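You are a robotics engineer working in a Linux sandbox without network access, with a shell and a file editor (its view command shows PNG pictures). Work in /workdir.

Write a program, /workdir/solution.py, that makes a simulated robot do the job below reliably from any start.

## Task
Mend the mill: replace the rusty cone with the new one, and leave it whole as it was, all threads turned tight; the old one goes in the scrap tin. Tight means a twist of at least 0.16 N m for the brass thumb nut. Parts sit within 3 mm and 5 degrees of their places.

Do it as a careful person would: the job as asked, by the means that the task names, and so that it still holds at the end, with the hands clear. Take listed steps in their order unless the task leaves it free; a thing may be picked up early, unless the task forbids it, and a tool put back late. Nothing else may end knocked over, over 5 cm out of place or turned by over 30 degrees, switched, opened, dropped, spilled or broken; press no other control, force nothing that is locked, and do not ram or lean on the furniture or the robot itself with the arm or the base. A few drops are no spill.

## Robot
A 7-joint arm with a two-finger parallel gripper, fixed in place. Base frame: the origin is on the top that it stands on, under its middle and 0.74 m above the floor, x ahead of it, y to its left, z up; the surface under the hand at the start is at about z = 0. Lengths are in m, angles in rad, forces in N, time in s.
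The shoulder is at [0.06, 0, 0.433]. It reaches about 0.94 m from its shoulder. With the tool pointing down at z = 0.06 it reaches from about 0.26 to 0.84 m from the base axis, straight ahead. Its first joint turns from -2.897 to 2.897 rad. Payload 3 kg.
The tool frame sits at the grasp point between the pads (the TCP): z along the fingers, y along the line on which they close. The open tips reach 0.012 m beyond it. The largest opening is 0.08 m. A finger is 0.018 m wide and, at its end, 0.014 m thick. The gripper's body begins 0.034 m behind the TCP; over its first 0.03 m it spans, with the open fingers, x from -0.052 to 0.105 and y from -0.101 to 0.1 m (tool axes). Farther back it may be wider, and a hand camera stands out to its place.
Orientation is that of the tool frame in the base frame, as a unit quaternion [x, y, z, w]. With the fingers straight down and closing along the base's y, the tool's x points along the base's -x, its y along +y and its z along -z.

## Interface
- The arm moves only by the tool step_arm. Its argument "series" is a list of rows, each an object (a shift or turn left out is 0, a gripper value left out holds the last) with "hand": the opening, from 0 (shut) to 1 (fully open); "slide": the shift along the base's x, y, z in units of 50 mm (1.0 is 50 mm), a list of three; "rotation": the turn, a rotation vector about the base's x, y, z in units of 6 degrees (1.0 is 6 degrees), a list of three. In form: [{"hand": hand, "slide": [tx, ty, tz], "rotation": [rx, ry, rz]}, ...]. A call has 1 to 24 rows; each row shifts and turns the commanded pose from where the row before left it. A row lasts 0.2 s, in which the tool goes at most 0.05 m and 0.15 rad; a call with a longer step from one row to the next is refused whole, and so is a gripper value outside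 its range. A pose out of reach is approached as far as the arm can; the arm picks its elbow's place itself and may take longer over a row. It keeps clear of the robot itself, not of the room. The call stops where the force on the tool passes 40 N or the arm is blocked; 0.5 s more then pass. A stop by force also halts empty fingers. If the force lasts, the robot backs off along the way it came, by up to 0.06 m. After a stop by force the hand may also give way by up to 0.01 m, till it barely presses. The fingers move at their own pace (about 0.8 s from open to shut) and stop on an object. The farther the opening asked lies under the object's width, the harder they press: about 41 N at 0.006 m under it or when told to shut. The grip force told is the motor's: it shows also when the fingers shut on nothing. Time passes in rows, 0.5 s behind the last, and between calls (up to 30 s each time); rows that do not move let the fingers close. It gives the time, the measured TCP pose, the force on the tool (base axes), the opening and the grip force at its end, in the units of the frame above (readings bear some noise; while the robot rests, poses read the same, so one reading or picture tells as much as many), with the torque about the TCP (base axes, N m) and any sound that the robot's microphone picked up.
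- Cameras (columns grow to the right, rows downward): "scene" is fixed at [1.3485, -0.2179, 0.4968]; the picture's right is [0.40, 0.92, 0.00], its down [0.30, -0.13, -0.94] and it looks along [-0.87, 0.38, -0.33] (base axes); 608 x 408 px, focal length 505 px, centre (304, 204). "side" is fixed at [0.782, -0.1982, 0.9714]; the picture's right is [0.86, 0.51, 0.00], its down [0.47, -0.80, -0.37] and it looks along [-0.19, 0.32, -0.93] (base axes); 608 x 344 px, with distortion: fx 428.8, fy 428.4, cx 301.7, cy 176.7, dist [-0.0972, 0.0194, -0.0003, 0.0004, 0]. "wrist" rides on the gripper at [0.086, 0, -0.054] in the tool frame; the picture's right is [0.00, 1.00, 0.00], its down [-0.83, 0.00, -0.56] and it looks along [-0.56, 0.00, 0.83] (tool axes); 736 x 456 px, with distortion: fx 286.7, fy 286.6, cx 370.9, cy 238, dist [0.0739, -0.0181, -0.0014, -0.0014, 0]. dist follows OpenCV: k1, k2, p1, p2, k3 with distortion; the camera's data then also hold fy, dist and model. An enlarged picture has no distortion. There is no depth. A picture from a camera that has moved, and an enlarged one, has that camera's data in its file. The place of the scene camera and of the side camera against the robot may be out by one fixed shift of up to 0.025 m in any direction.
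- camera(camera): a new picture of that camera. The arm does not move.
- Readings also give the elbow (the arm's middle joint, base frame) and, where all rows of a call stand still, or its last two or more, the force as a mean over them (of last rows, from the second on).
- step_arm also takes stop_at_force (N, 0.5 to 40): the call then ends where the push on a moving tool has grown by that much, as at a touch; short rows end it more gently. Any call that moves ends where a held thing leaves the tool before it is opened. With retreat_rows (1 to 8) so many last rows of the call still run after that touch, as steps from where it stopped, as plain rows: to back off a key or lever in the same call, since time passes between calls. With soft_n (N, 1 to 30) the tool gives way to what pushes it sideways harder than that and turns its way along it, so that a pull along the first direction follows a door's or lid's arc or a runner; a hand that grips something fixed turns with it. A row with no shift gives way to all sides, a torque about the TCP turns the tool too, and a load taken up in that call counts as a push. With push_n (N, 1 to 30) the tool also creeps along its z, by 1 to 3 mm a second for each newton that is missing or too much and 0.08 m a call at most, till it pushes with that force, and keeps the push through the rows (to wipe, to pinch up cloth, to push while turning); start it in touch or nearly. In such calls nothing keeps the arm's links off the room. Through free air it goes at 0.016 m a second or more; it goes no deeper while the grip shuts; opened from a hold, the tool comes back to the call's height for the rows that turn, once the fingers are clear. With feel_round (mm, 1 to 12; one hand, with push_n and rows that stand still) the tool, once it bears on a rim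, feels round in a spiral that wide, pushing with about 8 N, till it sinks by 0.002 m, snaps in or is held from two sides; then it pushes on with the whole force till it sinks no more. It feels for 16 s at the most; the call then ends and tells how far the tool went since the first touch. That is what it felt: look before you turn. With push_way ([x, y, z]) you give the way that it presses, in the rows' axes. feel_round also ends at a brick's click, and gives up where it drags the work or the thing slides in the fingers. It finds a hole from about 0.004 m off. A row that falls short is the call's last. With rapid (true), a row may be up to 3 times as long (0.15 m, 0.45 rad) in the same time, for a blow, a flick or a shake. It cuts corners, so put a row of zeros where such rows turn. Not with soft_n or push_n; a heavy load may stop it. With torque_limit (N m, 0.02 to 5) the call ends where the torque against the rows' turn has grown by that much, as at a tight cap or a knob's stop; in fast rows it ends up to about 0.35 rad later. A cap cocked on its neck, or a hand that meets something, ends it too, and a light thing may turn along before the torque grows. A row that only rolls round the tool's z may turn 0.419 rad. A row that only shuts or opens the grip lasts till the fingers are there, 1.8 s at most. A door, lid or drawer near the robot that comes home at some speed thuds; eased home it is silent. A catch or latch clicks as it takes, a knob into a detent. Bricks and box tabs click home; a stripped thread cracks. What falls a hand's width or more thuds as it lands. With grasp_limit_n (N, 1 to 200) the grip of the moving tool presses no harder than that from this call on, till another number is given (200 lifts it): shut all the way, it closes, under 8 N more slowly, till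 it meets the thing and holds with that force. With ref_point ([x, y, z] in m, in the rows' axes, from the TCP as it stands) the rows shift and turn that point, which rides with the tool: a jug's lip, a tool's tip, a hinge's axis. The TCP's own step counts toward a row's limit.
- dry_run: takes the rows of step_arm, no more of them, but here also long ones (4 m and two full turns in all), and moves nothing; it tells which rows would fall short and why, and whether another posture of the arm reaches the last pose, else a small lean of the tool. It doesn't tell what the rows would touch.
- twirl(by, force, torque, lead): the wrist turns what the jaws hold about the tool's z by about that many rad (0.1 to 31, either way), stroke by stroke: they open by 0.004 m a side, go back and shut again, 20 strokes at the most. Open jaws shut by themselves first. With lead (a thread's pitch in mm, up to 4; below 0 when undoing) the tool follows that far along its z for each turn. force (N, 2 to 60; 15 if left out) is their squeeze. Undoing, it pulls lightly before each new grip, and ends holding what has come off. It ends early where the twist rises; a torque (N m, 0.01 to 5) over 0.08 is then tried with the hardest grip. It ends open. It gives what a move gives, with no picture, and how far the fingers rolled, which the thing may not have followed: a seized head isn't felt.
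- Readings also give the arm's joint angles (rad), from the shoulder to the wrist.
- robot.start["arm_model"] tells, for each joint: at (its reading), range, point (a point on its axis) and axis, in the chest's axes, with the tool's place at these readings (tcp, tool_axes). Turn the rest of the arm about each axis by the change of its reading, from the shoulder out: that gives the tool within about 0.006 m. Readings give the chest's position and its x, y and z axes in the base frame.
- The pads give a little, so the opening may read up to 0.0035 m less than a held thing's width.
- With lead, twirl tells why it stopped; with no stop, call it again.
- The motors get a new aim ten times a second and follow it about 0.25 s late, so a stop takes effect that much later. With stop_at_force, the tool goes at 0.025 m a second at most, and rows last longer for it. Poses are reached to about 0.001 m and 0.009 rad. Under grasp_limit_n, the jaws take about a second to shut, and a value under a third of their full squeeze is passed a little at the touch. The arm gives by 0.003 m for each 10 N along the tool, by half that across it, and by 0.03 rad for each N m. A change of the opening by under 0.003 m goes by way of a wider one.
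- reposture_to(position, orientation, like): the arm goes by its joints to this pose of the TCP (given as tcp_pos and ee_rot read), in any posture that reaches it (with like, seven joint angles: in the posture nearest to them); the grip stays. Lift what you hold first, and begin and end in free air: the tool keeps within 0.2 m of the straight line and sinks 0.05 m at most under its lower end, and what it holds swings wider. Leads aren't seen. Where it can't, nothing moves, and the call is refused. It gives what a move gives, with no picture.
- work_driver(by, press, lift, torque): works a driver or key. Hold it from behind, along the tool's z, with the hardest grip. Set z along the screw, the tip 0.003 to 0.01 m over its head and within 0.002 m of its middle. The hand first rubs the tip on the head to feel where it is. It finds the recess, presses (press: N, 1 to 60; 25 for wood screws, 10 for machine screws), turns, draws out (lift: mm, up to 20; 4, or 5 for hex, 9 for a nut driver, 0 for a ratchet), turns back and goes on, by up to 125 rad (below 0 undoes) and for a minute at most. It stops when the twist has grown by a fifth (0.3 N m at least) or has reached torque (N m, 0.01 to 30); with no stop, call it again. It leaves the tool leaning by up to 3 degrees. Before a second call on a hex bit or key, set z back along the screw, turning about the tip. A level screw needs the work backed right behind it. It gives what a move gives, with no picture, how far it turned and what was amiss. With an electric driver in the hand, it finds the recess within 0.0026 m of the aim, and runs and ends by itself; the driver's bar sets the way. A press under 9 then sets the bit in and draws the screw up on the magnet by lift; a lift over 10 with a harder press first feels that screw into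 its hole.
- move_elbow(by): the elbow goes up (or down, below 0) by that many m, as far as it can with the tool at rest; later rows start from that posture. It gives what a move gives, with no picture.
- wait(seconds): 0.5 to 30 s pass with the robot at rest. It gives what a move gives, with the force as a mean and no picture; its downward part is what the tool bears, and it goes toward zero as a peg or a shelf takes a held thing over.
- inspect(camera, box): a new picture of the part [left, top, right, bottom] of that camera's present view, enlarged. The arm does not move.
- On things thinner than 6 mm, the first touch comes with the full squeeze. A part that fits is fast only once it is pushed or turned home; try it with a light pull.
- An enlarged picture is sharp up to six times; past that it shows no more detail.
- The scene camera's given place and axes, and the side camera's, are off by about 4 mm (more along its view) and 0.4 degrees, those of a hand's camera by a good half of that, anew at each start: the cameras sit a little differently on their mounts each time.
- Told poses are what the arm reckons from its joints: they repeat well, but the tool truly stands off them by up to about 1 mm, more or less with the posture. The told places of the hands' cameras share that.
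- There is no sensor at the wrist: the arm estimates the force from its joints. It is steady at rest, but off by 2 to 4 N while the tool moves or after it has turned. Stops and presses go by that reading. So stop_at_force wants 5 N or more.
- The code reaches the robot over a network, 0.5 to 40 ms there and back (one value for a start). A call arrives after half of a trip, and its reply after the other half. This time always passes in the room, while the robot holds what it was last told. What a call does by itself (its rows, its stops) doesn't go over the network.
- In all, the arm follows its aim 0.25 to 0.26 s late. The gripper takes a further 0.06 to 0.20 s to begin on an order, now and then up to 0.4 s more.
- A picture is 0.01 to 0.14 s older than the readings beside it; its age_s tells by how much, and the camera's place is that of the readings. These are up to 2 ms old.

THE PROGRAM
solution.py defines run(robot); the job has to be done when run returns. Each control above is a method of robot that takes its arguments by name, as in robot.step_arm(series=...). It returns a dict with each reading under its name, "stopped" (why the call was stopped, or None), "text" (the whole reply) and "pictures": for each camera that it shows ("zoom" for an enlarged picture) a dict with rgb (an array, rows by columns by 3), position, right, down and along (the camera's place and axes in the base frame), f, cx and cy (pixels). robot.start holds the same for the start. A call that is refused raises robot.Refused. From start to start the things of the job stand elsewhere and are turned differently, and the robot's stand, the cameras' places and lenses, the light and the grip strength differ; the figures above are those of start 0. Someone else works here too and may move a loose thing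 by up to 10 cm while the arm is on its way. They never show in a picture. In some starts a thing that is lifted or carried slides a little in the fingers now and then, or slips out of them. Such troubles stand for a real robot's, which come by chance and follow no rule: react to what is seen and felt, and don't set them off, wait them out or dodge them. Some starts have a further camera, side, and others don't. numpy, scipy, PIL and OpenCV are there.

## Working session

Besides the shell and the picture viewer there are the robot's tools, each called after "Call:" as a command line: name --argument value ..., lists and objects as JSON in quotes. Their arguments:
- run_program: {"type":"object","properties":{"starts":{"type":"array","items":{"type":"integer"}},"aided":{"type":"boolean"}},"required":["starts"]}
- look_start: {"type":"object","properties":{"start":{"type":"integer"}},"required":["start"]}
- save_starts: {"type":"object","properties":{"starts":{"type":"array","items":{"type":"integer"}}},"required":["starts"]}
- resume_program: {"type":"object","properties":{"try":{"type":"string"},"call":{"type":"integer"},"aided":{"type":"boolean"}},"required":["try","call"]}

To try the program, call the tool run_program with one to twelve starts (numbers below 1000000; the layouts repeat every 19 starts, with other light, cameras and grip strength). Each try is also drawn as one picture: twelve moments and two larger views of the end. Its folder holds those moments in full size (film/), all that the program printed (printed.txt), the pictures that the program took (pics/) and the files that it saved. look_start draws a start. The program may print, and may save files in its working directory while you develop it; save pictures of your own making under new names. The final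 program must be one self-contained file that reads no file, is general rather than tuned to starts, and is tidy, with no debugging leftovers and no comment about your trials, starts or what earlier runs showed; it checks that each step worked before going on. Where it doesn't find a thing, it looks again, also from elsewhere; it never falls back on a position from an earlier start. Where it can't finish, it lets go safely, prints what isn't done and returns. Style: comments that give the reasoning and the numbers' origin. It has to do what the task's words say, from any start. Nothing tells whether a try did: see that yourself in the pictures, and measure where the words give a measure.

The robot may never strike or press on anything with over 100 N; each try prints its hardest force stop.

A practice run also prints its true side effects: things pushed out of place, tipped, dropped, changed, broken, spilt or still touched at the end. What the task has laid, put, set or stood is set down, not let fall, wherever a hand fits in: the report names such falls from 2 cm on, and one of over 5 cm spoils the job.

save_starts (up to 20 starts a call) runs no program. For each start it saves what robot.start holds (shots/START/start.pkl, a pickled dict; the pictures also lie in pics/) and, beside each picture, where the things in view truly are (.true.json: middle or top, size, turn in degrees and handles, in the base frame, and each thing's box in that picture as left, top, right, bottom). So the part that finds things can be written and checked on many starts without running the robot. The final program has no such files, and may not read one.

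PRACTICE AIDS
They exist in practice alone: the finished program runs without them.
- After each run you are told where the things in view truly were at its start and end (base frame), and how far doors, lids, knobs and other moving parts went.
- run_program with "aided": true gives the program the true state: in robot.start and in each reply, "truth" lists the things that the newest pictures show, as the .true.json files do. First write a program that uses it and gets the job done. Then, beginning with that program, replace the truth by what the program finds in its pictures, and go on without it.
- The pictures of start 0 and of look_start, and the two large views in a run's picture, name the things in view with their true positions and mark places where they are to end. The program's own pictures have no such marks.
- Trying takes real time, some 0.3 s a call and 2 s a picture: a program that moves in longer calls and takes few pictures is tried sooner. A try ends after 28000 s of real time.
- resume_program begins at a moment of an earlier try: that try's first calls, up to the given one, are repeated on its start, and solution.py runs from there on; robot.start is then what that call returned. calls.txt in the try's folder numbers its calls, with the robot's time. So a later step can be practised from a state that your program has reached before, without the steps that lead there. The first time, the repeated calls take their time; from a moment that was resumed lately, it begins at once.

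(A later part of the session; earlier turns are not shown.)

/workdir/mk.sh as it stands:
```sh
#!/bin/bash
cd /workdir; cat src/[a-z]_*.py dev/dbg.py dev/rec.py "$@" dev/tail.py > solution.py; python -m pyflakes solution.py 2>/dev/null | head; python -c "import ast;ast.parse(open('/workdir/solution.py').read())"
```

```bash
cd /workdir && cat dev/dbg.py dev/rec.py dev/tail.py dev/sum.py; ./mk.sh dev/e21.py
```

```text
import pickle, time, traceback
np.set_printoptions(precision=4, suppress=True, linewidth=170)
_log = open('log.txt', 'w')
def log(*a):
    print(*a, file=_log, flush=True)
TRUTH = {}
def note(reply):
    for t in reply.get('truth', []): TRUTH[t['name']] = t
def tr(arm, *names):
    for t in arm.reply.get('truth', []):
        if any(n in t['name'] for n in names): log('   TRUE', t['name'], t.get('centre'), t['yaw'], t.get('tilt'), t.get('foot_top_z'))
def tru(arm, name):
    return TRUTH.get(name)
def st(arm, tag=''):
    r = arm.reply
    log('%-10s' % tag, arm.p, 'yaw %.1f' % np.degrees(arm.yaw), 'F', r['ft_force'], 'gap', r['finger_gap'], 'q', np.round(arm.q, 1), 't', r['clock'], (r['stopped'] or '')[:60])
_old_read = Arm.read
_seen = {}
def _read(self, reply):
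    _old_read(self, reply); note(reply)
    h = str(getattr(self.holding, 'name', self.holding))
    for t in reply.get('truth', []):
        if 'centre' not in t and 'top' not in t: continue
        c = np.array(t.get('centre', t.get('top'))); n = t['name']; yaw = t['yaw']; tilt = t.get('tilt', 0)
        held = bool(self.holding) and n.endswith(h)
        if held:
            c = self.R.T @ (c - self.p); yaw = np.degrees(wrap(deg(yaw) - np.arctan2(-self.R[0, 1], self.R[1, 1])))
        old = _seen.get(n)
        if old is None or old[0] != held:
            _seen[n] = (held, c, yaw, tilt)
            if old is not None: log('   #', n, 'HELD' if held else 'free', np.round(c, 4), 'yaw %.0f tilt %s' % (yaw, tilt), 't', reply['clock'])
        elif np.linalg.norm(c - old[1]) > 0.0022 or (abs(wrap(deg(yaw - old[2]))) > deg(4) and 'nut' not in n) or abs(tilt - old[3]) > 3:
            log('   #', n, 'SLID' if held else 'MOVED', np.round(c, 4), 'by', np.round(c - old[1], 4), 'yaw %.0f tilt %s' % (yaw, tilt), 't', reply['clock'], 'tcp', self.p, 'gap', self.gap)
            _seen[n] = (held, c, yaw, tilt)
    return reply
Arm.read = _read


# records every check / slide with the truth
REC = []
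NAMES = {'nut': 'brass thumb nut', 'crank': 'mill crank', 'lid': 'hopper lid', 'hopper': 'brass hopper', 'rusty cone': 'rusty cone', 'new cone': 'new cone', 'tin': 'scrap'}
_develop = Eyes.develop
def _dev(self, data):
    self.last = data; return _develop(self, data)
Eyes.develop = _dev
class _R:
    def __init__(self, r): self.r = r; self.n = 0
    def __getattr__(self, k):
        v = getattr(self.r, k)
        if k in ('camera', 'inspect'):
            def f(**kw):
                r = v(**kw); note(r); self.n += 1; return r
            return f
        return v
def _rec(self, kind, part, **kw):
    d = dict(self.last); d['rgb'] = cv2.imencode('.png', np.asarray(d['rgb']))[1]
    REC.append(dict(kind=kind, name=part.name, data=d, p=self.arm.p, R=self.arm.R, gap=self.arm.gap, error=self.error, offset=self.offset, truth=TRUTH.get(NAMES[part.name]), all=dict(TRUTH), **kw))
    pickle.dump(REC, open('rec.pkl', 'wb'))
def true_foot(part):
    t = TRUTH.get(NAMES[part.name])
    if t is None: return None, None
    c = np.array(t.get('centre', t.get('top')), float); y = deg(t['yaw'])
    if part.name == 'crank': c = c - 0.035 * heading(y)
    return c, y
_check = Eyes.check
def _chk(self, part, span):
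    foot, yaw = part.foot, part.yaw
    ok = _check(self, part, span); f, y, share = part.foot, part.yaw, self.share
    _rec(self, 'check', part, foot=foot, yaw=yaw, span=span, out=(f, y, share))
    c, ty = true_foot(part)
    if c is None:
        log('  check', part.name, 'moved', np.round((f - foot)[:2] * 1e3, 1), 'share %.2f' % share); return ok
    e = (f - c)[:2]; ey = np.degrees(wrap(y - ty, 2 * np.pi / part.turns)) if part.turns else 0
    log('  check', part.name, 'moved', np.round((f - foot)[:2] * 1e3, 1), 'err', np.round(e * 1e3, 1), 'yaw err %.1f share %.2f' % (ey, share))
    return ok
Eyes.check = _chk
def _wrap(name):
    f = getattr(Job, name)
    def g(self, *a, **k):
        r = f(self, *a, **k)
        log(name, *[getattr(v, 'name', '') for v in a], '->', [f[0][:2] for f in r] if isinstance(r, list) else r, 't', self.arm.reply['clock'], 'real %.0f' % (time.time() - _T0)); return r
    setattr(Job, name, g)
_T0 = time.time()
for _n in 'find_mill calibrate survey standing pick rescue parking_place set_down tin_place mount unscrew screw_on'.split(): _wrap(_n)
_run0 = run
def run(robot):
    note(robot.start); _run0(_R(robot))
CHEAT = False
_survey = Job.survey
def _sv(self):
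    _survey(self); pickle.dump(dict(table=self.table.__dict__, mill=self.mill, yaw=self.mill_yaw, parts=[(p.foot, p.yaw) for p in self.parts]), open('survey.pkl', 'wb'))
Job.survey = _sv

LOC = []
_locate = locate
def locate(pictures, shape, centre, reach, sink):
    t0 = time.time(); r = _locate(pictures, shape, centre, reach, sink)
    name = [k for k, v in globals().items() if v is shape][0]
    LOC.append(dict(shape=name, centre=centre, reach=reach, out=r, truth=dict(TRUTH), pics=[dict(png=cv2.imencode('.png', np.nan_to_num(p.rgb).astype(np.uint8))[1], mask=np.packbits(np.isnan(p.rgb[..., 0])), **{k: getattr(p, k) for k in ('position', 'axes', 'focal', 'centre', 'dist', 'size')}) for p in pictures]))
    pickle.dump(LOC, open('loc.pkl', 'wb')); log('   locate', name, reach, [round(x[0], 2) for x in r[:3]], 'in %.1f s' % (time.time() - t0)); return r


_run = run
def run(robot):
    t0 = time.time()
    try:
        _run(robot)
    except Exception:
        log(traceback.format_exc()); print('CRASH', traceback.format_exc().strip().split('\n')[-1])
    log('real', time.time() - t0)
import sys,glob,re
for r in sorted(glob.glob('/workdir/runs/%s_start*'%sys.argv[1]),key=lambda r:int(r.split('start')[-1])):
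    L=open(r+'/log.txt').read().split('\n'); pat=sys.argv[2] if len(sys.argv)>2 else 'SLID|MOVED|DROP|CHEAT|Error'
    print('==',r.split('/')[-1],[l for l in L if l.startswith('real')], open(r+'/printed.txt').read().strip().replace('\n',' | ')[:200])
    for l in L:
        if re.search(pat,l) and not ('thumb nut MOVED' in l and ' 0.003]' in l.replace('-0.003',' 0.003') or 'thumb nut MOVED' in l and '0.19' in l): print('  ',re.sub(r' +',' ',l)[:int(sys.argv[3]) if len(sys.argv)>3 else 150])
```

Call:
run_program --starts '[19,24,29,34]' --aided true

```text
start 19: the program ran to its end; ended at 2326 s after 1161 calls; force stops 0; side effects: pm cone old on the floor; pm lid on the floor; pm cone old was dropped, not set down; pm lid was dropped, not set down; pm crank was dropped, not set down; picture: runs/039_start19/film.png
truly, at the start (base frame, m): new cone middle [0.715, 0.081, 0.045], turned -3.0 degrees; brass hopper middle [0.55, 0.12, 0.117], turned 0.0 degrees; hopper lid middle [0.55, 0.12, 0.146], turned 0.0 degrees; mill crank middle [0.585, 0.12, 0.176], turned 0.0 degrees; brass thumb nut middle [0.55, 0.12, 0.182], turned 0.0 degrees; scrap top [0.792, 0.193, 0.004], turned 0.0 degrees
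truly, at the end (base frame, m): new cone middle [0.627, 0.029, 0.014], turned -80.0 degrees; brass hopper middle [0.603, -0.052, 0.024], turned 0.0 degrees; hopper lid middle [0.773, 0.248, -0.728], turned 79.0 degrees; mill crank middle [0.738, 0.112, 0.01], turned -175.0 degrees; brass thumb nut middle [0.505, -0.03, 0.008], turned -92.0 degrees; scrap top [0.792, 0.193, 0.004], turned 0.0 degrees
the nut slipped out of the fingers
looking for the nut
the nut slipped out of the fingers
looking for the nut
the crank slipped out of the fingers
looking for the crank
the lid slipped out of the fingers
looking for the lid
the hopper slipped out of the fingers
looking for the hopper
the hopper slipped out of the fingers
looking for the hopper
the rusty cone slipped out of the fingers
looking for the rusty cone
the new cone slipped out of the fingers
looking for the new cone

start 24: the program ran to its end; ended at 2133 s after 1080 calls; force stops 0; side effects: pm hopper on the floor; pm cone old was dropped, not set down; pm crank was dropped, not set down; pm hopper was dropped, not set down; picture: runs/039_start24/film.png
truly, at the start (base frame, m): new cone middle [0.319, 0.415, 0.045], turned -80.0 degrees; brass hopper middle [0.198, 0.368, 0.117], turned 45.0 degrees; hopper lid middle [0.198, 0.368, 0.146], turned 45.0 degrees; mill crank middle [0.223, 0.392, 0.176], turned 45.0 degrees; brass thumb nut middle [0.198, 0.368, 0.182], turned 45.0 degrees; scrap top [0.399, 0.552, 0.004], turned -55.0 degrees; poppy mill leaflet middle [-0.061, 0.468, 0.133], turned 38.0 degrees
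truly, at the end (base frame, m): new cone middle [0.318, 0.319, 0.013], turned -143.0 degrees; brass hopper middle [1.32, -0.634, -0.703], turned -103.0 degrees; hopper lid middle [0.401, 0.467, 0.03], turned 40.0 degrees; mill crank middle [0.327, 0.485, 0.014], turned 90.0 degrees; brass thumb nut middle [0.362, 0.292, 0.008], turned 56.0 degrees; rusty cone middle [0.392, 0.401, 0.013], turned -32.0 degrees; scrap top [0.406, 0.554, 0.004], turned -50.0 degrees; poppy mill leaflet middle [-0.061, 0.468, 0.133], turned 38.0 degrees
the nut slipped out of the fingers
looking for the nut
looking for the nut
the nut slipped out of the fingers
looking for the nut
looking for the nut
the crank slipped out of the fingers
looking for the crank
the lid slipped out of the fingers
looking for the lid
the lid slipped out of the fingers
looking for the lid
the hopper slipped out of the fingers
looking for the hopper
the rusty cone slipped out of the fingers
looking for the rusty cone
the rusty cone slipped out of the fingers
looking for the rusty cone
the new cone slipped out of the fingers
looking for the new cone

start 29: the program ran to its end; ended at 1334 s after 744 calls; force stops 0; side effects: pm crank was dropped, not set down; pm nut was dropped, not set down; pm lid was dropped, not set down; picture: runs/039_start29/film.png
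truly, at the start (base frame, m): new cone middle [0.431, -0.2, 0.045], turned -54.0 degrees; brass hopper middle [0.332, -0.233, 0.117], turned -45.0 degrees; hopper lid middle [0.332, -0.233, 0.146], turned -45.0 degrees; mill crank middle [0.357, -0.258, 0.176], turned -45.0 degrees; brass thumb nut middle [0.332, -0.233, 0.182], turned -45.0 degrees; scrap top [0.47, -0.395, 0.004], turned 133.0 degrees; poppy mill leaflet middle [0.594, -0.127, 0.133], turned -53.0 degrees; scrap tin middle [0.47, -0.395, 0.015], turned 133.0 degrees
truly, at the end (base frame, m): new cone middle [0.431, -0.2, 0.045], turned -54.0 degrees; brass hopper middle [0.332, -0.233, 0.117], turned -50.0 degrees; hopper lid middle [0.06, -0.13, 0.012], turned -152.0 degrees; mill crank middle [0.351, -0.453, 0.019], turned -15.0 degrees; brass thumb nut middle [0.29, -0.302, 0.014], turned 159.0 degrees; rusty cone middle [0.332, -0.233, 0.128], turned -50.0 degrees; scrap top [0.47, -0.395, 0.004], turned 133.0 degrees
the nut slipped out of the fingers
looking for the nut
looking for the crank
the crank slipped out of the fingers
looking for the crank
the crank slipped out of the fingers
looking for the crank
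the crank slipped out of the fingers
looking for the crank
the lid slipped out of the fingers
looking for the lid
the lid slipped out of the fingers
looking for the lid
the lid slipped out of the fingers
looking for the lid
looking for the lid

start 34: the program ran to its end; ended at 2201 s after 1177 calls; force stops 0; side effects: pm cone old was dropped, not set down; pm crank was dropped, not set down; pm lid was dropped, not set down; pm nut was dropped, not set down; picture: runs/039_start34/film.png
truly, at the start (base frame, m): new cone middle [0.512, 0.266, 0.045], turned 125.0 degrees; brass hopper middle [0.375, 0.332, 0.117], turned 45.0 degrees; hopper lid middle [0.375, 0.332, 0.146], turned 45.0 degrees; mill crank middle [0.399, 0.357, 0.176], turned 45.0 degrees; brass thumb nut middle [0.375, 0.332, 0.182], turned 45.0 degrees; scrap top [0.547, 0.458, 0.004], turned -23.0 degrees
truly, at the end (base frame, m): new cone middle [0.532, 0.308, 0.014], turned 119.0 degrees; brass hopper middle [0.223, 0.241, 0.024], turned 141.0 degrees; hopper lid middle [0.491, 0.602, 0.012], turned -59.0 degrees; mill crank middle [0.653, 0.366, 0.019], turned 79.0 degrees; brass thumb nut middle [0.449, 0.167, 0.008], turned -108.0 degrees; rusty cone middle [0.432, 0.334, 0.125], turned 42.0 degrees; scrap top [0.552, 0.46, 0.004], turned -25.0 degrees; poppy mill leaflet middle [0.094, 0.461, 0.133], turned 33.0 degrees
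the nut slipped out of the fingers
looking for the nut
the nut slipped out of the fingers
looking for the nut
the crank slipped out of the fingers
looking for the crank
the crank slipped out of the fingers
looking for the crank
the crank slipped out of the fingers
looking for the crank
the lid slipped out of the fingers
looking for the lid
the lid slipped out of the fingers
looking for the lid
the lid slipped out of the fingers
looking for the lid
the hopper slipped out of the fingers
looking for the hopper
the hopper slipped out of the fingers
looking for the hopper
the rusty cone slipped out of the fingers
looking for the rusty cone
the new cone slipped out of the fingers
looking for the new cone
```

```bash
cd /workdir && python dev/sum.py 039 'DROPTEST|Error' 170 | cut -c1-170
```

```text
== 039_start19 ['real 1876.4212226867676'] the nut slipped out of the fingers | looking for the nut | the nut slipped out of the fingers | looking for the nut | the crank
   DROPTEST nut way fell at [-0. -0. 0.19] tilt 0 z [0.182, 0.198]
   DROPTEST nut way OK at [ 0.03 -0.18 0.008] tilt 0 z [0.0, 0.016] took 45
   DROPTEST nut tilt fell at [ 0.049 -0.186 0.008] tilt 0 z [0.0, 0.016]
   DROPTEST nut tilt OK at [-0.045 -0.15 0.008] tilt 0 z [0.0, 0.016] took 104
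   DROPTEST crank way fell at [ 0.188 -0.01 0.01 ] tilt 163 z [-0.023, 0.043]
   DROPTEST crank way FAIL Blocked('the arm cannot reach [ 0.456 -0.054 0.3 at [ 0.188 -0.01 0.01 ] tilt 163 z [-0.023, 0.043]
   DROPTEST lid way fell at [ 0.223 0.128 -0.728] tilt 180 z [-0.74, -0.717]
   DROPTEST lid way FAIL Trouble('the lid was not found in a pose in which at [ 0.223 0.128 -0.728] tilt 180 z [-0.74, -0.717]
   DROPTEST hopper way fell at [-0. 0.001 0.117] tilt 0 z [0.093, 0.14]
   DROPTEST hopper way OK at [ 0.045 -0.181 0.024] tilt 0 z [0.0, 0.047] took 84
   DROPTEST hopper tilt fell at [ 0.003 -0.233 0.024] tilt 0 z [0.0, 0.047]
   DROPTEST hopper tilt OK at [ 0.044 -0.167 0.024] tilt 0 z [0.0, 0.047] took 277
   DROPTEST hopper tin FAIL Blocked('the arm cannot reach [0.733 0.102 0.252]' at [ 0.133 -0.032 0.228] tilt 1 z [0.204, 0.252]
   DROPTEST rusty cone way fell at [-0.053 -0.319 -0.727] tilt 97 z [-0.75, -0.705]
   DROPTEST rusty cone way FAIL Blocked('the arm cannot reach [-0.136 0.349 0.3 at [-0.053 -0.319 -0.727] tilt 97 z [-0.75, -0.705]
   DROPTEST new cone tilt fell at [ 0.077 -0.091 0.014] tilt 96 z [-0.016, 0.043]
   DROPTEST new cone tilt FAIL Blocked('the arm cannot reach [ 0.38 -0.24 0.3 ]' at [ 0.077 -0.091 0.014] tilt 96 z [-0.016, 0.043]
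== 039_start24 ['real 1738.9031698703766'] the nut slipped out of the fingers | looking for the nut | looking for the nut | the nut slipped out of the fingers | looking f
   DROPTEST nut way fell at [-0. -0.001 0.19 ] tilt 0 z [0.182, 0.198]
   DROPTEST nut way OK at [ 0.18 -0.091 0.008] tilt 0 z [0.0, 0.016] took 48
   DROPTEST nut tilt fell at [ 0.19 -0.119 0.008] tilt 180 z [0.0, 0.016]
   DROPTEST nut tilt OK at [ 0.164 -0.077 0.008] tilt 0 z [0.0, 0.016] took 246
   DROPTEST crank way fell at [0.129 0.116 0.014] tilt 90 z [-0.003, 0.031]
   DROPTEST crank way FAIL Blocked('the arm cannot reach [-0.117 0.359 0.3 at [0.129 0.116 0.014] tilt 90 z [-0.003, 0.031]
   DROPTEST lid way fell at [-0. -0.002 0.146] tilt 0 z [0.134, 0.157]
   DROPTEST lid way OK at [ 0.239 -0.001 0.012] tilt 0 z [0.0, 0.023] took 60
   DROPTEST lid tin fell at [0.203 0.098 0.03 ] tilt 32 z [-0.013, 0.073]
   DROPTEST lid tin FAIL Trouble('the lid was not found in a pose in which at [0.203 0.098 0.03 ] tilt 32 z [-0.013, 0.073]
   DROPTEST hopper way fell at [ 1.128 -0.983 -0.703] tilt 66 z [-0.763, -0.643]
   DROPTEST hopper way FAIL Trouble('the hopper was not found in a pose in whi at [ 1.122 -1.003 -0.703] tilt 66 z [-0.762, -0.645]
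   DROPTEST rusty cone way fell at [ 0.122 -0.016 0.045] tilt 0 z [0.0, 0.09]
   DROPTEST rusty cone way OK at [ 0.209 -0.032 0.045] tilt 0 z [0.0, 0.09] took 94
   DROPTEST rusty cone tilt fell at [0.194 0.032 0.013] tilt 97 z [-0.01, 0.035]
   DROPTEST rusty cone tilt FAIL Blocked('the arm cannot reach [-0.108 0.363 0.3 at [0.194 0.032 0.013] tilt 97 z [-0.01, 0.035]
   DROPTEST new cone tilt fell at [ 0.12 -0.05 0.013] tilt 97 z [-0.01, 0.035]
   DROPTEST new cone tilt FAIL Blocked('the arm cannot reach [-0.26 0.24 0.3 ]' at [ 0.12 -0.05 0.013] tilt 97 z [-0.01, 0.035]
== 039_start29 ['real 1040.065158367157'] the nut slipped out of the fingers | looking for the nut | looking for the crank | the crank slipped out of the fingers | lookin
   DROPTEST nut way fell at [-0.042 -0.069 0.014] tilt 55 z [-0.007, 0.035]
   DROPTEST nut way FAIL Blocked('the arm cannot reach [0.459 0.024 0.3 ]' at [-0.042 -0.069 0.014] tilt 55 z [-0.007, 0.035]
   DROPTEST crank way fell at [-0.044 -0.184 0.019] tilt 0 z [0.0, 0.038]
   DROPTEST crank way OK at [-0.034 -0.22 0.019] tilt 0 z [0.0, 0.038] took 148
   DROPTEST crank tilt fell at [-0.063 -0.171 0.014] tilt 90 z [-0.003, 0.031]
   DROPTEST crank tilt OK at [-0. -0.229 0.019] tilt 0 z [0.0, 0.038] took 153
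   DROPTEST crank tin fell at [ 0.128 -0.127 0.038] tilt 23 z [0.002, 0.075]
   DROPTEST crank tin OK at [ 0.019 -0.22 0.019] tilt 0 z [0.0, 0.038] took 125
   DROPTEST lid way fell at [-0. -0.001 0.146] tilt 0 z [0.134, 0.157]
   DROPTEST lid way OK at [-0.105 -0.151 0.012] tilt 0 z [0.0, 0.023] took 57
   DROPTEST lid tin fell at [ 0.168 -0.248 0.029] tilt 29 z [-0.012, 0.069]
   DROPTEST lid tin OK at [-0.104 -0.151 0.012] tilt 0 z [0.0, 0.023] took 130
   DROPTEST lid plate fell at [-0.173 -0.079 0.012] tilt 180 z [0.0, 0.023]
   DROPTEST lid plate FAIL Blocked('the arm cannot reach [ 0.457 -0.047 0.3 at [-0.272 0.103 0.012] tilt 0 z [0.0, 0.023]
   DROPTEST hopper way FAIL Blocked('the arm cannot reach [-0.17 -0.005 0.33 at [-0. 0. 0.117] tilt 0 z [0.093, 0.14]
== 039_start34 ['real 1826.6788759231567'] the nut slipped out of the fingers | looking for the nut | the nut slipped out of the fingers | looking for the nut | the crank
   DROPTEST nut way fell at [ 0.077 -0.175 0.008] tilt 0 z [0.0, 0.016]
   DROPTEST nut way OK at [ 0.074 -0.165 0.008] tilt 0 z [0.0, 0.016] took 72
   DROPTEST nut tilt fell at [ 0.087 -0.163 0.008] tilt 0 z [0.0, 0.016]
   DROPTEST nut tilt OK at [ 0.074 -0.166 0.008] tilt 0 z [0.0, 0.016] took 94
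   DROPTEST crank way fell at [0.106 0.202 0.014] tilt 90 z [-0.003, 0.031]
   DROPTEST crank way OK at [0.289 0.034 0.019] tilt 0 z [0.0, 0.038] took 178
   DROPTEST crank tilt fell at [0.288 0.031 0.019] tilt 0 z [0.0, 0.038]
   DROPTEST crank tilt OK at [0.29 0.033 0.019] tilt 0 z [0.0, 0.038] took 90
   DROPTEST crank tin fell at [0.069 0.148 0.014] tilt 90 z [-0.003, 0.031]
   DROPTEST crank tin OK at [0.277 0.033 0.019] tilt 0 z [0.0, 0.038] took 145
   DROPTEST lid way fell at [-0.001 -0.001 0.146] tilt 0 z [0.134, 0.157]
   DROPTEST lid way OK at [0.164 0.269 0.012] tilt 0 z [0.0, 0.023] took 59
   DROPTEST lid tin fell at [0.232 0.048 0.028] tilt 27 z [-0.005, 0.061]
   DROPTEST lid tin OK at [0.165 0.27 0.012] tilt 0 z [0.0, 0.023] took 129
   DROPTEST lid plate fell at [0.059 0.079 0.019] tilt 11 z [-0.005, 0.043]
   DROPTEST lid plate FAIL Trouble('there is no room to set down the lid') at [0.11 0.268 0.03 ] tilt 32 z [-0.013, 0.074]
   DROPTEST hopper way fell at [-0.006 0.008 0.127] tilt 25 z [0.082, 0.173]
   DROPTEST hopper way OK at [-0.181 -0.091 0.024] tilt 0 z [0.0, 0.047] took 124
   DROPTEST hopper tilt fell at [-0.179 -0.091 0.024] tilt 0 z [0.0, 0.047]
   DROPTEST hopper tilt OK at [-0.152 -0.092 0.024] tilt 0 z [0.0, 0.047] took 102
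   DROPTEST hopper tin FAIL Blocked('the arm cannot reach [0.601 0.365 0.252]' at [0.202 0.066 0.228] tilt 0 z [0.204, 0.252]
   DROPTEST rusty cone way fell at [0.057 0.001 0.125] tilt 0 z [0.08, 0.17]
   DROPTEST rusty cone way FAIL Blocked('the arm cannot reach [ 0.459 -0.02 0.3 at [0.057 0.001 0.125] tilt 0 z [0.08, 0.17]
   DROPTEST new cone tilt fell at [ 0.157 -0.025 0.014] tilt 96 z [-0.016, 0.043]
   DROPTEST new cone tilt FAIL Blocked('the arm cannot reach [ 0.443 -0.114 0.3 at [ 0.157 -0.025 0.014] tilt 96 z [-0.016, 0.043]
```

```bash
cd /workdir && cat src/c_picture.py src/f_eyes.py src/g_table.py
```

```text
# ---------------------------------------------------------------------------------------------
# Pictures
# ---------------------------------------------------------------------------------------------

class Picture:
    """A picture with its camera's data."""

    def __init__(self, data):
        self.rgb = np.asarray(data["rgb"])[:, :, :3].astype(np.float32)
        self.position = np.array(data["position"], float)
        self.axes = np.array([data["right"], data["down"], data["along"]], float).T
        self.focal = np.array([data["f"], data.get("fy", data["f"])], float)
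        self.centre = np.array([data["cx"], data["cy"]], float)
        self.dist = np.array(data.get("dist", np.zeros(5)), float)
        self.size = np.array(self.rgb.shape[1::-1])
        self.told, self.blurs = (self.position, self.axes), {0: self.rgb}

    def correct(self, error):
        """Put the camera off its told pose by a shift and a turn in its own axes."""
        position, axes = self.told
        self.position, self.axes = position + axes @ error[:3], axes @ turn(error[3:])
        return self

    def blurred(self, width):
        if width not in self.blurs:
            self.blurs[width] = cv2.GaussianBlur(self.rgb, (0, 0), width)
        return self.blurs[width]

    def pixel(self, points):
        """Where points of the room show; far outside the picture for those the lens can't see."""
        local = (np.asarray(points, float) - self.position) @ self.axes
        depth = np.maximum(local[..., 2], 1e-6)
        x, y = np.clip(local[..., 0] / depth, -9, 9), np.clip(local[..., 1] / depth, -9, 9)
        k1, k2, p1, p2, k3 = self.dist
        r2 = x * x + y * y
        k = 1 + r2 * (k1 + r2 * (k2 + r2 * k3))
        bent = np.stack([x * k + 2 * p1 * x * y + p2 * (r2 + 2 * x * x),
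                         y * k + 2 * p2 * x * y + p1 * (r2 + 2 * y * y)], -1)
        return np.where((r2 < 2.5)[..., None], bent * self.focal + self.centre, -1e4)

    def sample(self, points, blur=0):
        """Colours at points of the room (rows x columns x 3); NaN where the picture doesn't show them."""
        pixel = self.pixel(points).astype(np.float32)
        return cv2.remap(self.blurred(blur), pixel[..., 0], pixel[..., 1], cv2.INTER_LINEAR, borderValue=(np.nan,) * 3)

    def blank(self, points):
        """Forget the part of the picture that the convex body spanned by `points` hides."""
        pixel = self.pixel(points)
        pixel = pixel[pixel[:, 0] > -1e4]
        if len(pixel) > 2:
            cv2.fillConvexPoly(self.rgb, cv2.convexHull(np.round(pixel).astype(np.int32)), (np.nan,) * 3)
        self.blurs = {0: self.rgb}


def ring(centre, radius, count=24):
    angle = np.arange(count) * 2 * np.pi / count
    return np.asarray(centre) + radius * np.stack([np.cos(angle), np.sin(angle), 0 * angle], -1)


def grid(centre, reach, step, z=0.0):
    """Level square of points round `centre`; the first index runs along x."""
    line = np.arange(-round(reach / step), round(reach / step) + 1) * step
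    return np.stack(np.broadcast_arrays(centre[0] + line[:, None], centre[1] + line, z), -1)


# ---------------------------------------------------------------------------------------------
# The wrist camera
# ---------------------------------------------------------------------------------------------

FOUND = 0.55        # share of a part's edges that must show for it to count as seen


def level(foot, yaw):
    """Pose of a level part, shifted by x[0], x[1] and turned by x[2] if that is given."""
    return lambda x: (foot + [x[0], x[1], 0], turn(UP * (yaw + sum(x[2:]))))


class Eyes:
    """Pictures of the wrist camera, corrected for the way it truly sits on its mount."""

    def __init__(self, robot, arm):
        self.robot, self.arm = robot, arm
        self.error = np.zeros(6)        # shift and turn of the camera, in its own axes
        self.lens = Picture(robot.camera(camera="wrist")["pictures"]["wrist"])
        self.offset = self.lens.axes.T @ (self.lens.position - arm.p)
        self.mount = arm.R.T @ self.lens.axes

    def develop(self, data):
        """The picture with its camera's place corrected, and without the fingers."""
        arm, picture = self.arm, Picture(data)
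        # The camera's told place and the TCP's disagree by up to 1 mm. What counts is where things are to the TCP.
        picture.told = arm.p + picture.axes @ self.offset, picture.axes
        picture.correct(self.error)
        for side in (-1, 1):
            # Pad and finger tip, then the finger's upper part, which stands 0.012 m farther out.
            for layers in (((0.012, 0.0, 0.014), (-0.009, 0.0, 0.015)), ((-0.009, 0.002, 0.016), (-0.04, 0.006, 0.03))):
                corners = [(x, side * (arm.gap / 2 + y), z) for z, *span in layers for y in span for x in (-0.01, 0.01)]
                picture.blank(arm.p + np.array(corners) @ arm.R.T)
        return picture

    def look(self):
        return self.develop(self.robot.camera(camera="wrist")["pictures"]["wrist"])

    def zoom(self, points, margin, finest=4500):
        """An enlarged picture of the points and `margin` metres round them."""
        lens = self.lens
        lens.axes = self.arm.R @ self.mount
        lens.position = self.arm.p + lens.axes @ self.offset
        pixel = np.clip(lens.pixel(points), 0, lens.size)
        scale = lens.focal[0] / np.linalg.norm(np.mean(points, 0) - lens.position)
        # Up to five times and `finest` px/m: more only stretches the edges that the fits look for.
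        part = np.max((np.ptp(pixel, axis=0) + 2 * margin * scale) / lens.size)
        half = lens.size / 2 * np.clip(part, max(0.2, scale / finest), 1)
        middle = np.clip((pixel.min(0) + pixel.max(0)) / 2, half, lens.size - half)
        box = [int(round(side)) for side in np.r_[middle - half, middle + half]]
        return self.develop(self.robot.inspect(camera="wrist", box=box)["pictures"]["zoom"])

    def calibrate(self, views, nut, lid):
        """Find the camera's error and the mill's axis from views of the nut and the lid.

        As the hand turns about the mill, a camera error turns with it and the mill does not.
        """
        found = []
        for picture in views:
            shift, share = fit(picture, LID_EDGES, lambda x: (lid + x, np.eye(3)), [0.008, 0.008, 0.0])
            nudge, nut_share = fit(picture, NUT_TOP, level(nut + shift, 0), [0.003, 0.003])
            for index, edges, foot, good in ((0, LID_EDGES, lid + shift, share > 0.45),
                                             (1, NUT_TOP, nut + shift + at(nudge, 0), nut_share > 0.45)):
                if good:
                    shown, normal = edges.seen(picture, foot, np.eye(3))
                    pixel, real = trace(picture, foot + shown.points, normal, shown.cue, 3)
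                    found.append((picture, index, shown.points[real], normal[real], pixel[real]))
        if min(sum(index == kind for _, index, *_ in found) for kind in (0, 1)) < len(views) - 1:
            return None

        def misses(x):
            feet = lid + at(x[6:8], 0), nut + at(x[8:10], 0)
            return np.concatenate([np.sum((picture.correct(x[:6]).pixel(feet[index] + points) - pixel) * normal, 1)
                                   for picture, index, points, normal, pixel in found])

        # The mount is out by some 3 mm and 0.25 degrees; the mill's place is left free.
        spread, x, weights = np.array([0.003] * 3 + [deg(0.25)] * 3 + [0.05] * 4), np.zeros(10), 1.0
        for _ in range(4):
            x = least_squares(lambda y: np.r_[0.4 * weights * misses(y), y / spread], x, x_scale=1e-3).x
            weights = 1 / np.sqrt(1 + misses(x) ** 2)
        if np.median(np.abs(misses(x))) > 1.0:
            return None
        self.error = x[:6]
        return nut[:2] + x[8:10]

    def check(self, part, span):
        """Enlarge a level part within `span` of where it is taken to be. If it is there, note its exact pose."""
        picture = self.zoom(part.foot + part.edges.points @ turn(UP * part.yaw).T, span + 0.008)
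        x, share = fit(picture, part.edges, level(part.foot, part.yaw), [span, span] + [0.12] * bool(part.turns))
        self.share = share
        if share >= FOUND:
            part.foot, part.yaw = part.foot + at(x, 0), part.yaw + sum(x[2:])
        return share >= FOUND


def best_yaw(pictures, edges, foot, period=2 * np.pi):
    """The turn about its foot at which a part's edges fit the pictures best."""
    yaws, scores = np.arange(0, period, deg(1)), []
    for yaw in yaws:
        axes, score = turn(UP * yaw), 0.0
        for picture in pictures:
            shown, normal = edges.seen(picture, foot, axes)
            if len(normal):
                across = contrast(picture.blurred(1.6), picture.pixel(foot + shown.points @ axes.T)[None], normal, shown.cue)
                score += np.sum(np.clip(across, -10, 40))
        scores.append(score)
    return yaws[ndimage.gaussian_filter1d(scores, 1.5, mode="wrap").argmax()]


# ---------------------------------------------------------------------------------------------
# The table: where it is bare, and where the hand has room
# ---------------------------------------------------------------------------------------------

TALL = 0.28         # what isn't table or a known part counts as being as tall as the leaflet

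# The hand as balls (x, y, z, radius) in the tool frame: palm, box, camera with its bracket, wrist.
HAND = np.array([(0, y, z, 0.022) for y in np.linspace(-0.08, 0.08, 7) for z in (-0.055, -0.09)]
                + [(-0.04, 0, -0.066, 0.022), (0.094, 0, -0.071, 0.022), (0.06, 0, -0.1, 0.02),
                   (0, 0, -0.15, 0.06), (0, 0, -0.22, 0.07)])


def hand_balls(tcps, yaw, lean, opening):
    """Middles and radii of the balls that make up the hand and its fingers, for each place of the TCP."""
    fingers = [(0, side * (opening / 2 + y), z, 0.011) for side in (-1, 1) for y, z in ((0.005, 0.002), (0.016, -0.022))]
    balls = np.vstack([HAND, fingers])
    return np.asarray(tcps)[..., None, :] + balls[:, :3] @ hand_axes(yaw, lean).T, balls[:, 3]


def headroom(height, lean):
    """How far the hand's body keeps off the table, beyond 4 mm, with the TCP at that height."""
    return np.min(height + HAND[:, :3] @ hand_axes(0, lean)[2] - HAND[:, 3]) - 0.004


def tint(rgb):
    """Red against blue and against green. The terms in green undo the camera's paling of bright things."""
    log, green = np.log(rgb + 8), rgb[..., 1] - 200
    return np.stack([log[..., 0] - log[..., 2] + 0.0027 * green, log[..., 0] - log[..., 1] + 0.001 * green], -1)


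class Table:
    STEP, REACH = 0.005, 0.55

    def __init__(self, mill, pictures):
        """Map the bare wood round the mill from pictures in which the mill itself is blanked."""
        self.mill, self.cells = mill, grid(mill, self.REACH, self.STEP)
        self.distance = np.linalg.norm(self.cells - mill, axis=-1)
        wood, red, seen = 0, 0, 0
        for picture in pictures:
            rgb = picture.sample(self.cells, 1.0)
            shown = np.isfinite(rgb[..., 0])
            # Most of what lies round the mill is table. Paper and tin are colder than it, the floor is redder.
            off = tint(rgb) - np.median(tint(rgb[shown & (self.distance < 0.22)]), axis=0)
            # In a patch of sun red is clipped, and only green against blue tells.
            sunlit = (rgb[..., 0] > 250) & (np.abs(off[..., 0] - off[..., 1]) < 0.03)
            wood = wood + (np.all((off > [-0.07, -0.04]) & (off < [0.11, 0.055]), -1) | sunlit)
            red, seen = red + np.all(off > [-0.07, 0.055], -1), seen + shown
        most = np.maximum(0.6 * seen, 1)
        # Close the specks of grain and glare, then drop the scraps that the leaflet's print leaves.
        self.bare = self.closed((wood >= most) | (self.distance < 0.112), 0.005) & (self.distance < self.REACH - 0.01)
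        labels = ndimage.label(self.shrunk(self.bare, 0.02))[0]
        self.bare &= self.grown(labels == labels[len(labels) // 2, len(labels) // 2], 0.025)
        self.floor = self.grown(self.shrunk(self.closed(red >= most, 0.025) & (self.distance < 0.5), 0.08), 0.08)
        self.top = self.grown(self.closed(self.bare, 0.075), 0.015)      # with the things that stand on it
        self.update([])

    def grown(self, mask, by):
        return ndimage.distance_transform_edt(~mask) * self.STEP <= by + 1e-9

    def shrunk(self, mask, by):
        return ~self.grown(~mask, by)

    def closed(self, mask, by):
        return self.shrunk(self.grown(mask, by), by)

    def signed(self, mask):
        return (ndimage.distance_transform_edt(mask) - ndimage.distance_transform_edt(~mask)) * self.STEP

    def update(self, parts):
        """These parts are known by name from now on, so they are taken out of the map."""
        for x, y, radius, _ in [solid for part in parts for solid in part.cylinders()]:
            self.bare |= (np.linalg.norm(self.cells - [x, y, 0], axis=-1) < radius + 0.02) & self.top
        self.room = self.signed(self.bare)
        self.air = self.signed(self.closed(self.bare | self.floor, 0.025))      # knots and shadows are flat

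    def block(self, place):
        """Something unknown is in the way here."""
        self.bare &= np.linalg.norm(self.cells - at(place, 0), axis=-1) > 0.04
        self.update([])

    def lookup(self, field, points):
        index = np.round((np.asarray(points)[..., :2] - self.cells[0, 0, :2]) / self.STEP).astype(int)
        index = np.clip(index, 0, len(field) - 1)
        return field[index[..., 0], index[..., 1]]

    def clearance(self, centres, radius, solids, slope=0.0):
        """Least distance of a set of balls from the solids and from all that isn't table, which leans back by `slope`."""
        beside = self.lookup(self.air, centres) + slope * centres[..., 2]
        gaps = np.hypot(np.maximum(beside, 0), np.maximum(centres[..., 2] - TALL, 0))
        gaps = np.where(gaps > 0, gaps, beside)
        for x, y, width, top in solids:
            beside, above = np.linalg.norm(centres[..., :2] - [x, y], axis=-1) - width, centres[..., 2] - top
            outside = np.hypot(np.maximum(beside, 0), np.maximum(above, 0))
            gaps = np.minimum(gaps, outside + np.minimum(np.maximum(beside, above), 0))
        return (gaps - radius).min(-1)

    def standing_room(self, part, feet, yaw, solids):
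        """Least distance of the part, standing at each of these places, from the wood's end and the solids."""
        gaps = []
        for along, _, radius, _ in part.solids:
            centres = feet + along * heading(yaw)
            gaps.append(self.lookup(self.room, centres) - radius)
            gaps += [np.linalg.norm(centres[..., :2] - [x, y], axis=-1) - width - radius for x, y, width, _ in solids]
        return np.min(gaps, 0)
```

```bash
cd /workdir && grep -n -B14 'crank way FAIL' runs/039_start19/log.txt | cut -c1-200; ls runs/039_start19; grep -n 'reach' runs/039_start19/calls.txt | head -5 | cut -c1-300; head -3 runs/039_start19/calls.txt | cut -c1-300
```

```text
72-   locate CRANK_SHAPE 0.15 [np.float64(0.49), np.float64(0.43), np.float64(0.38)] in 6.2 s
73-   locate CRANK_SHAPE 0.03 [np.float64(0.33), np.float64(0.29), np.float64(0.27)] in 5.3 s
74-   close look crank [0.6639 0.1032 0.    ] [np.float64(0.33), np.float64(0.29), np.float64(0.27)]
75-   locate CRANK_SHAPE 0.15 [np.float64(0.61), np.float64(0.58), np.float64(0.57)] in 6.5 s
76-   locate CRANK_SHAPE 0.03 [np.float64(0.5), np.float64(0.41), np.float64(0.4)] in 6.1 s
77-   close look crank [0.5525 0.2969 0.    ] [np.float64(0.5), np.float64(0.41), np.float64(0.4)]
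78-   locate CRANK_SHAPE 0.03 [np.float64(0.52), np.float64(0.41), np.float64(0.4)] in 6.1 s
79-   close look crank [0.5896 0.2956 0.    ] [np.float64(0.52), np.float64(0.41), np.float64(0.4)]
80-   locate CRANK_SHAPE 0.15 [np.float64(0.52), np.float64(0.49), np.float64(0.43)] in 6.5 s
81-   locate CRANK_SHAPE 0.15 [np.float64(0.54), np.float64(0.49), np.float64(0.47)] in 9.2 s
82-   locate CRANK_SHAPE 0.03 [np.float64(0.3), np.float64(0.29), np.float64(0.29)] in 5.0 s
83-   close look crank [0.2349 0.2093 0.    ] [np.float64(0.3), np.float64(0.29), np.float64(0.29)]
84-   locate CRANK_SHAPE 0.03 [np.float64(0.36), np.float64(0.35), np.float64(0.34)] in 6.1 s
85-   close look crank [0.2142 0.227  0.    ] [np.float64(0.36), np.float64(0.35), np.float64(0.34)]
86:DROPTEST crank way FAIL Blocked('the arm cannot reach [ 0.456 -0.054  0.3  at [ 0.188 -0.01   0.01 ] tilt 163 z [-0.023, 0.043]
calls.txt
film
film.png
loc.pkl
log.txt
pics
printed.txt
rec.pkl
solution.py
survey.pkl
1 0.0 s camera
2 1.3 s step_arm
3 3.0 s step_arm
```

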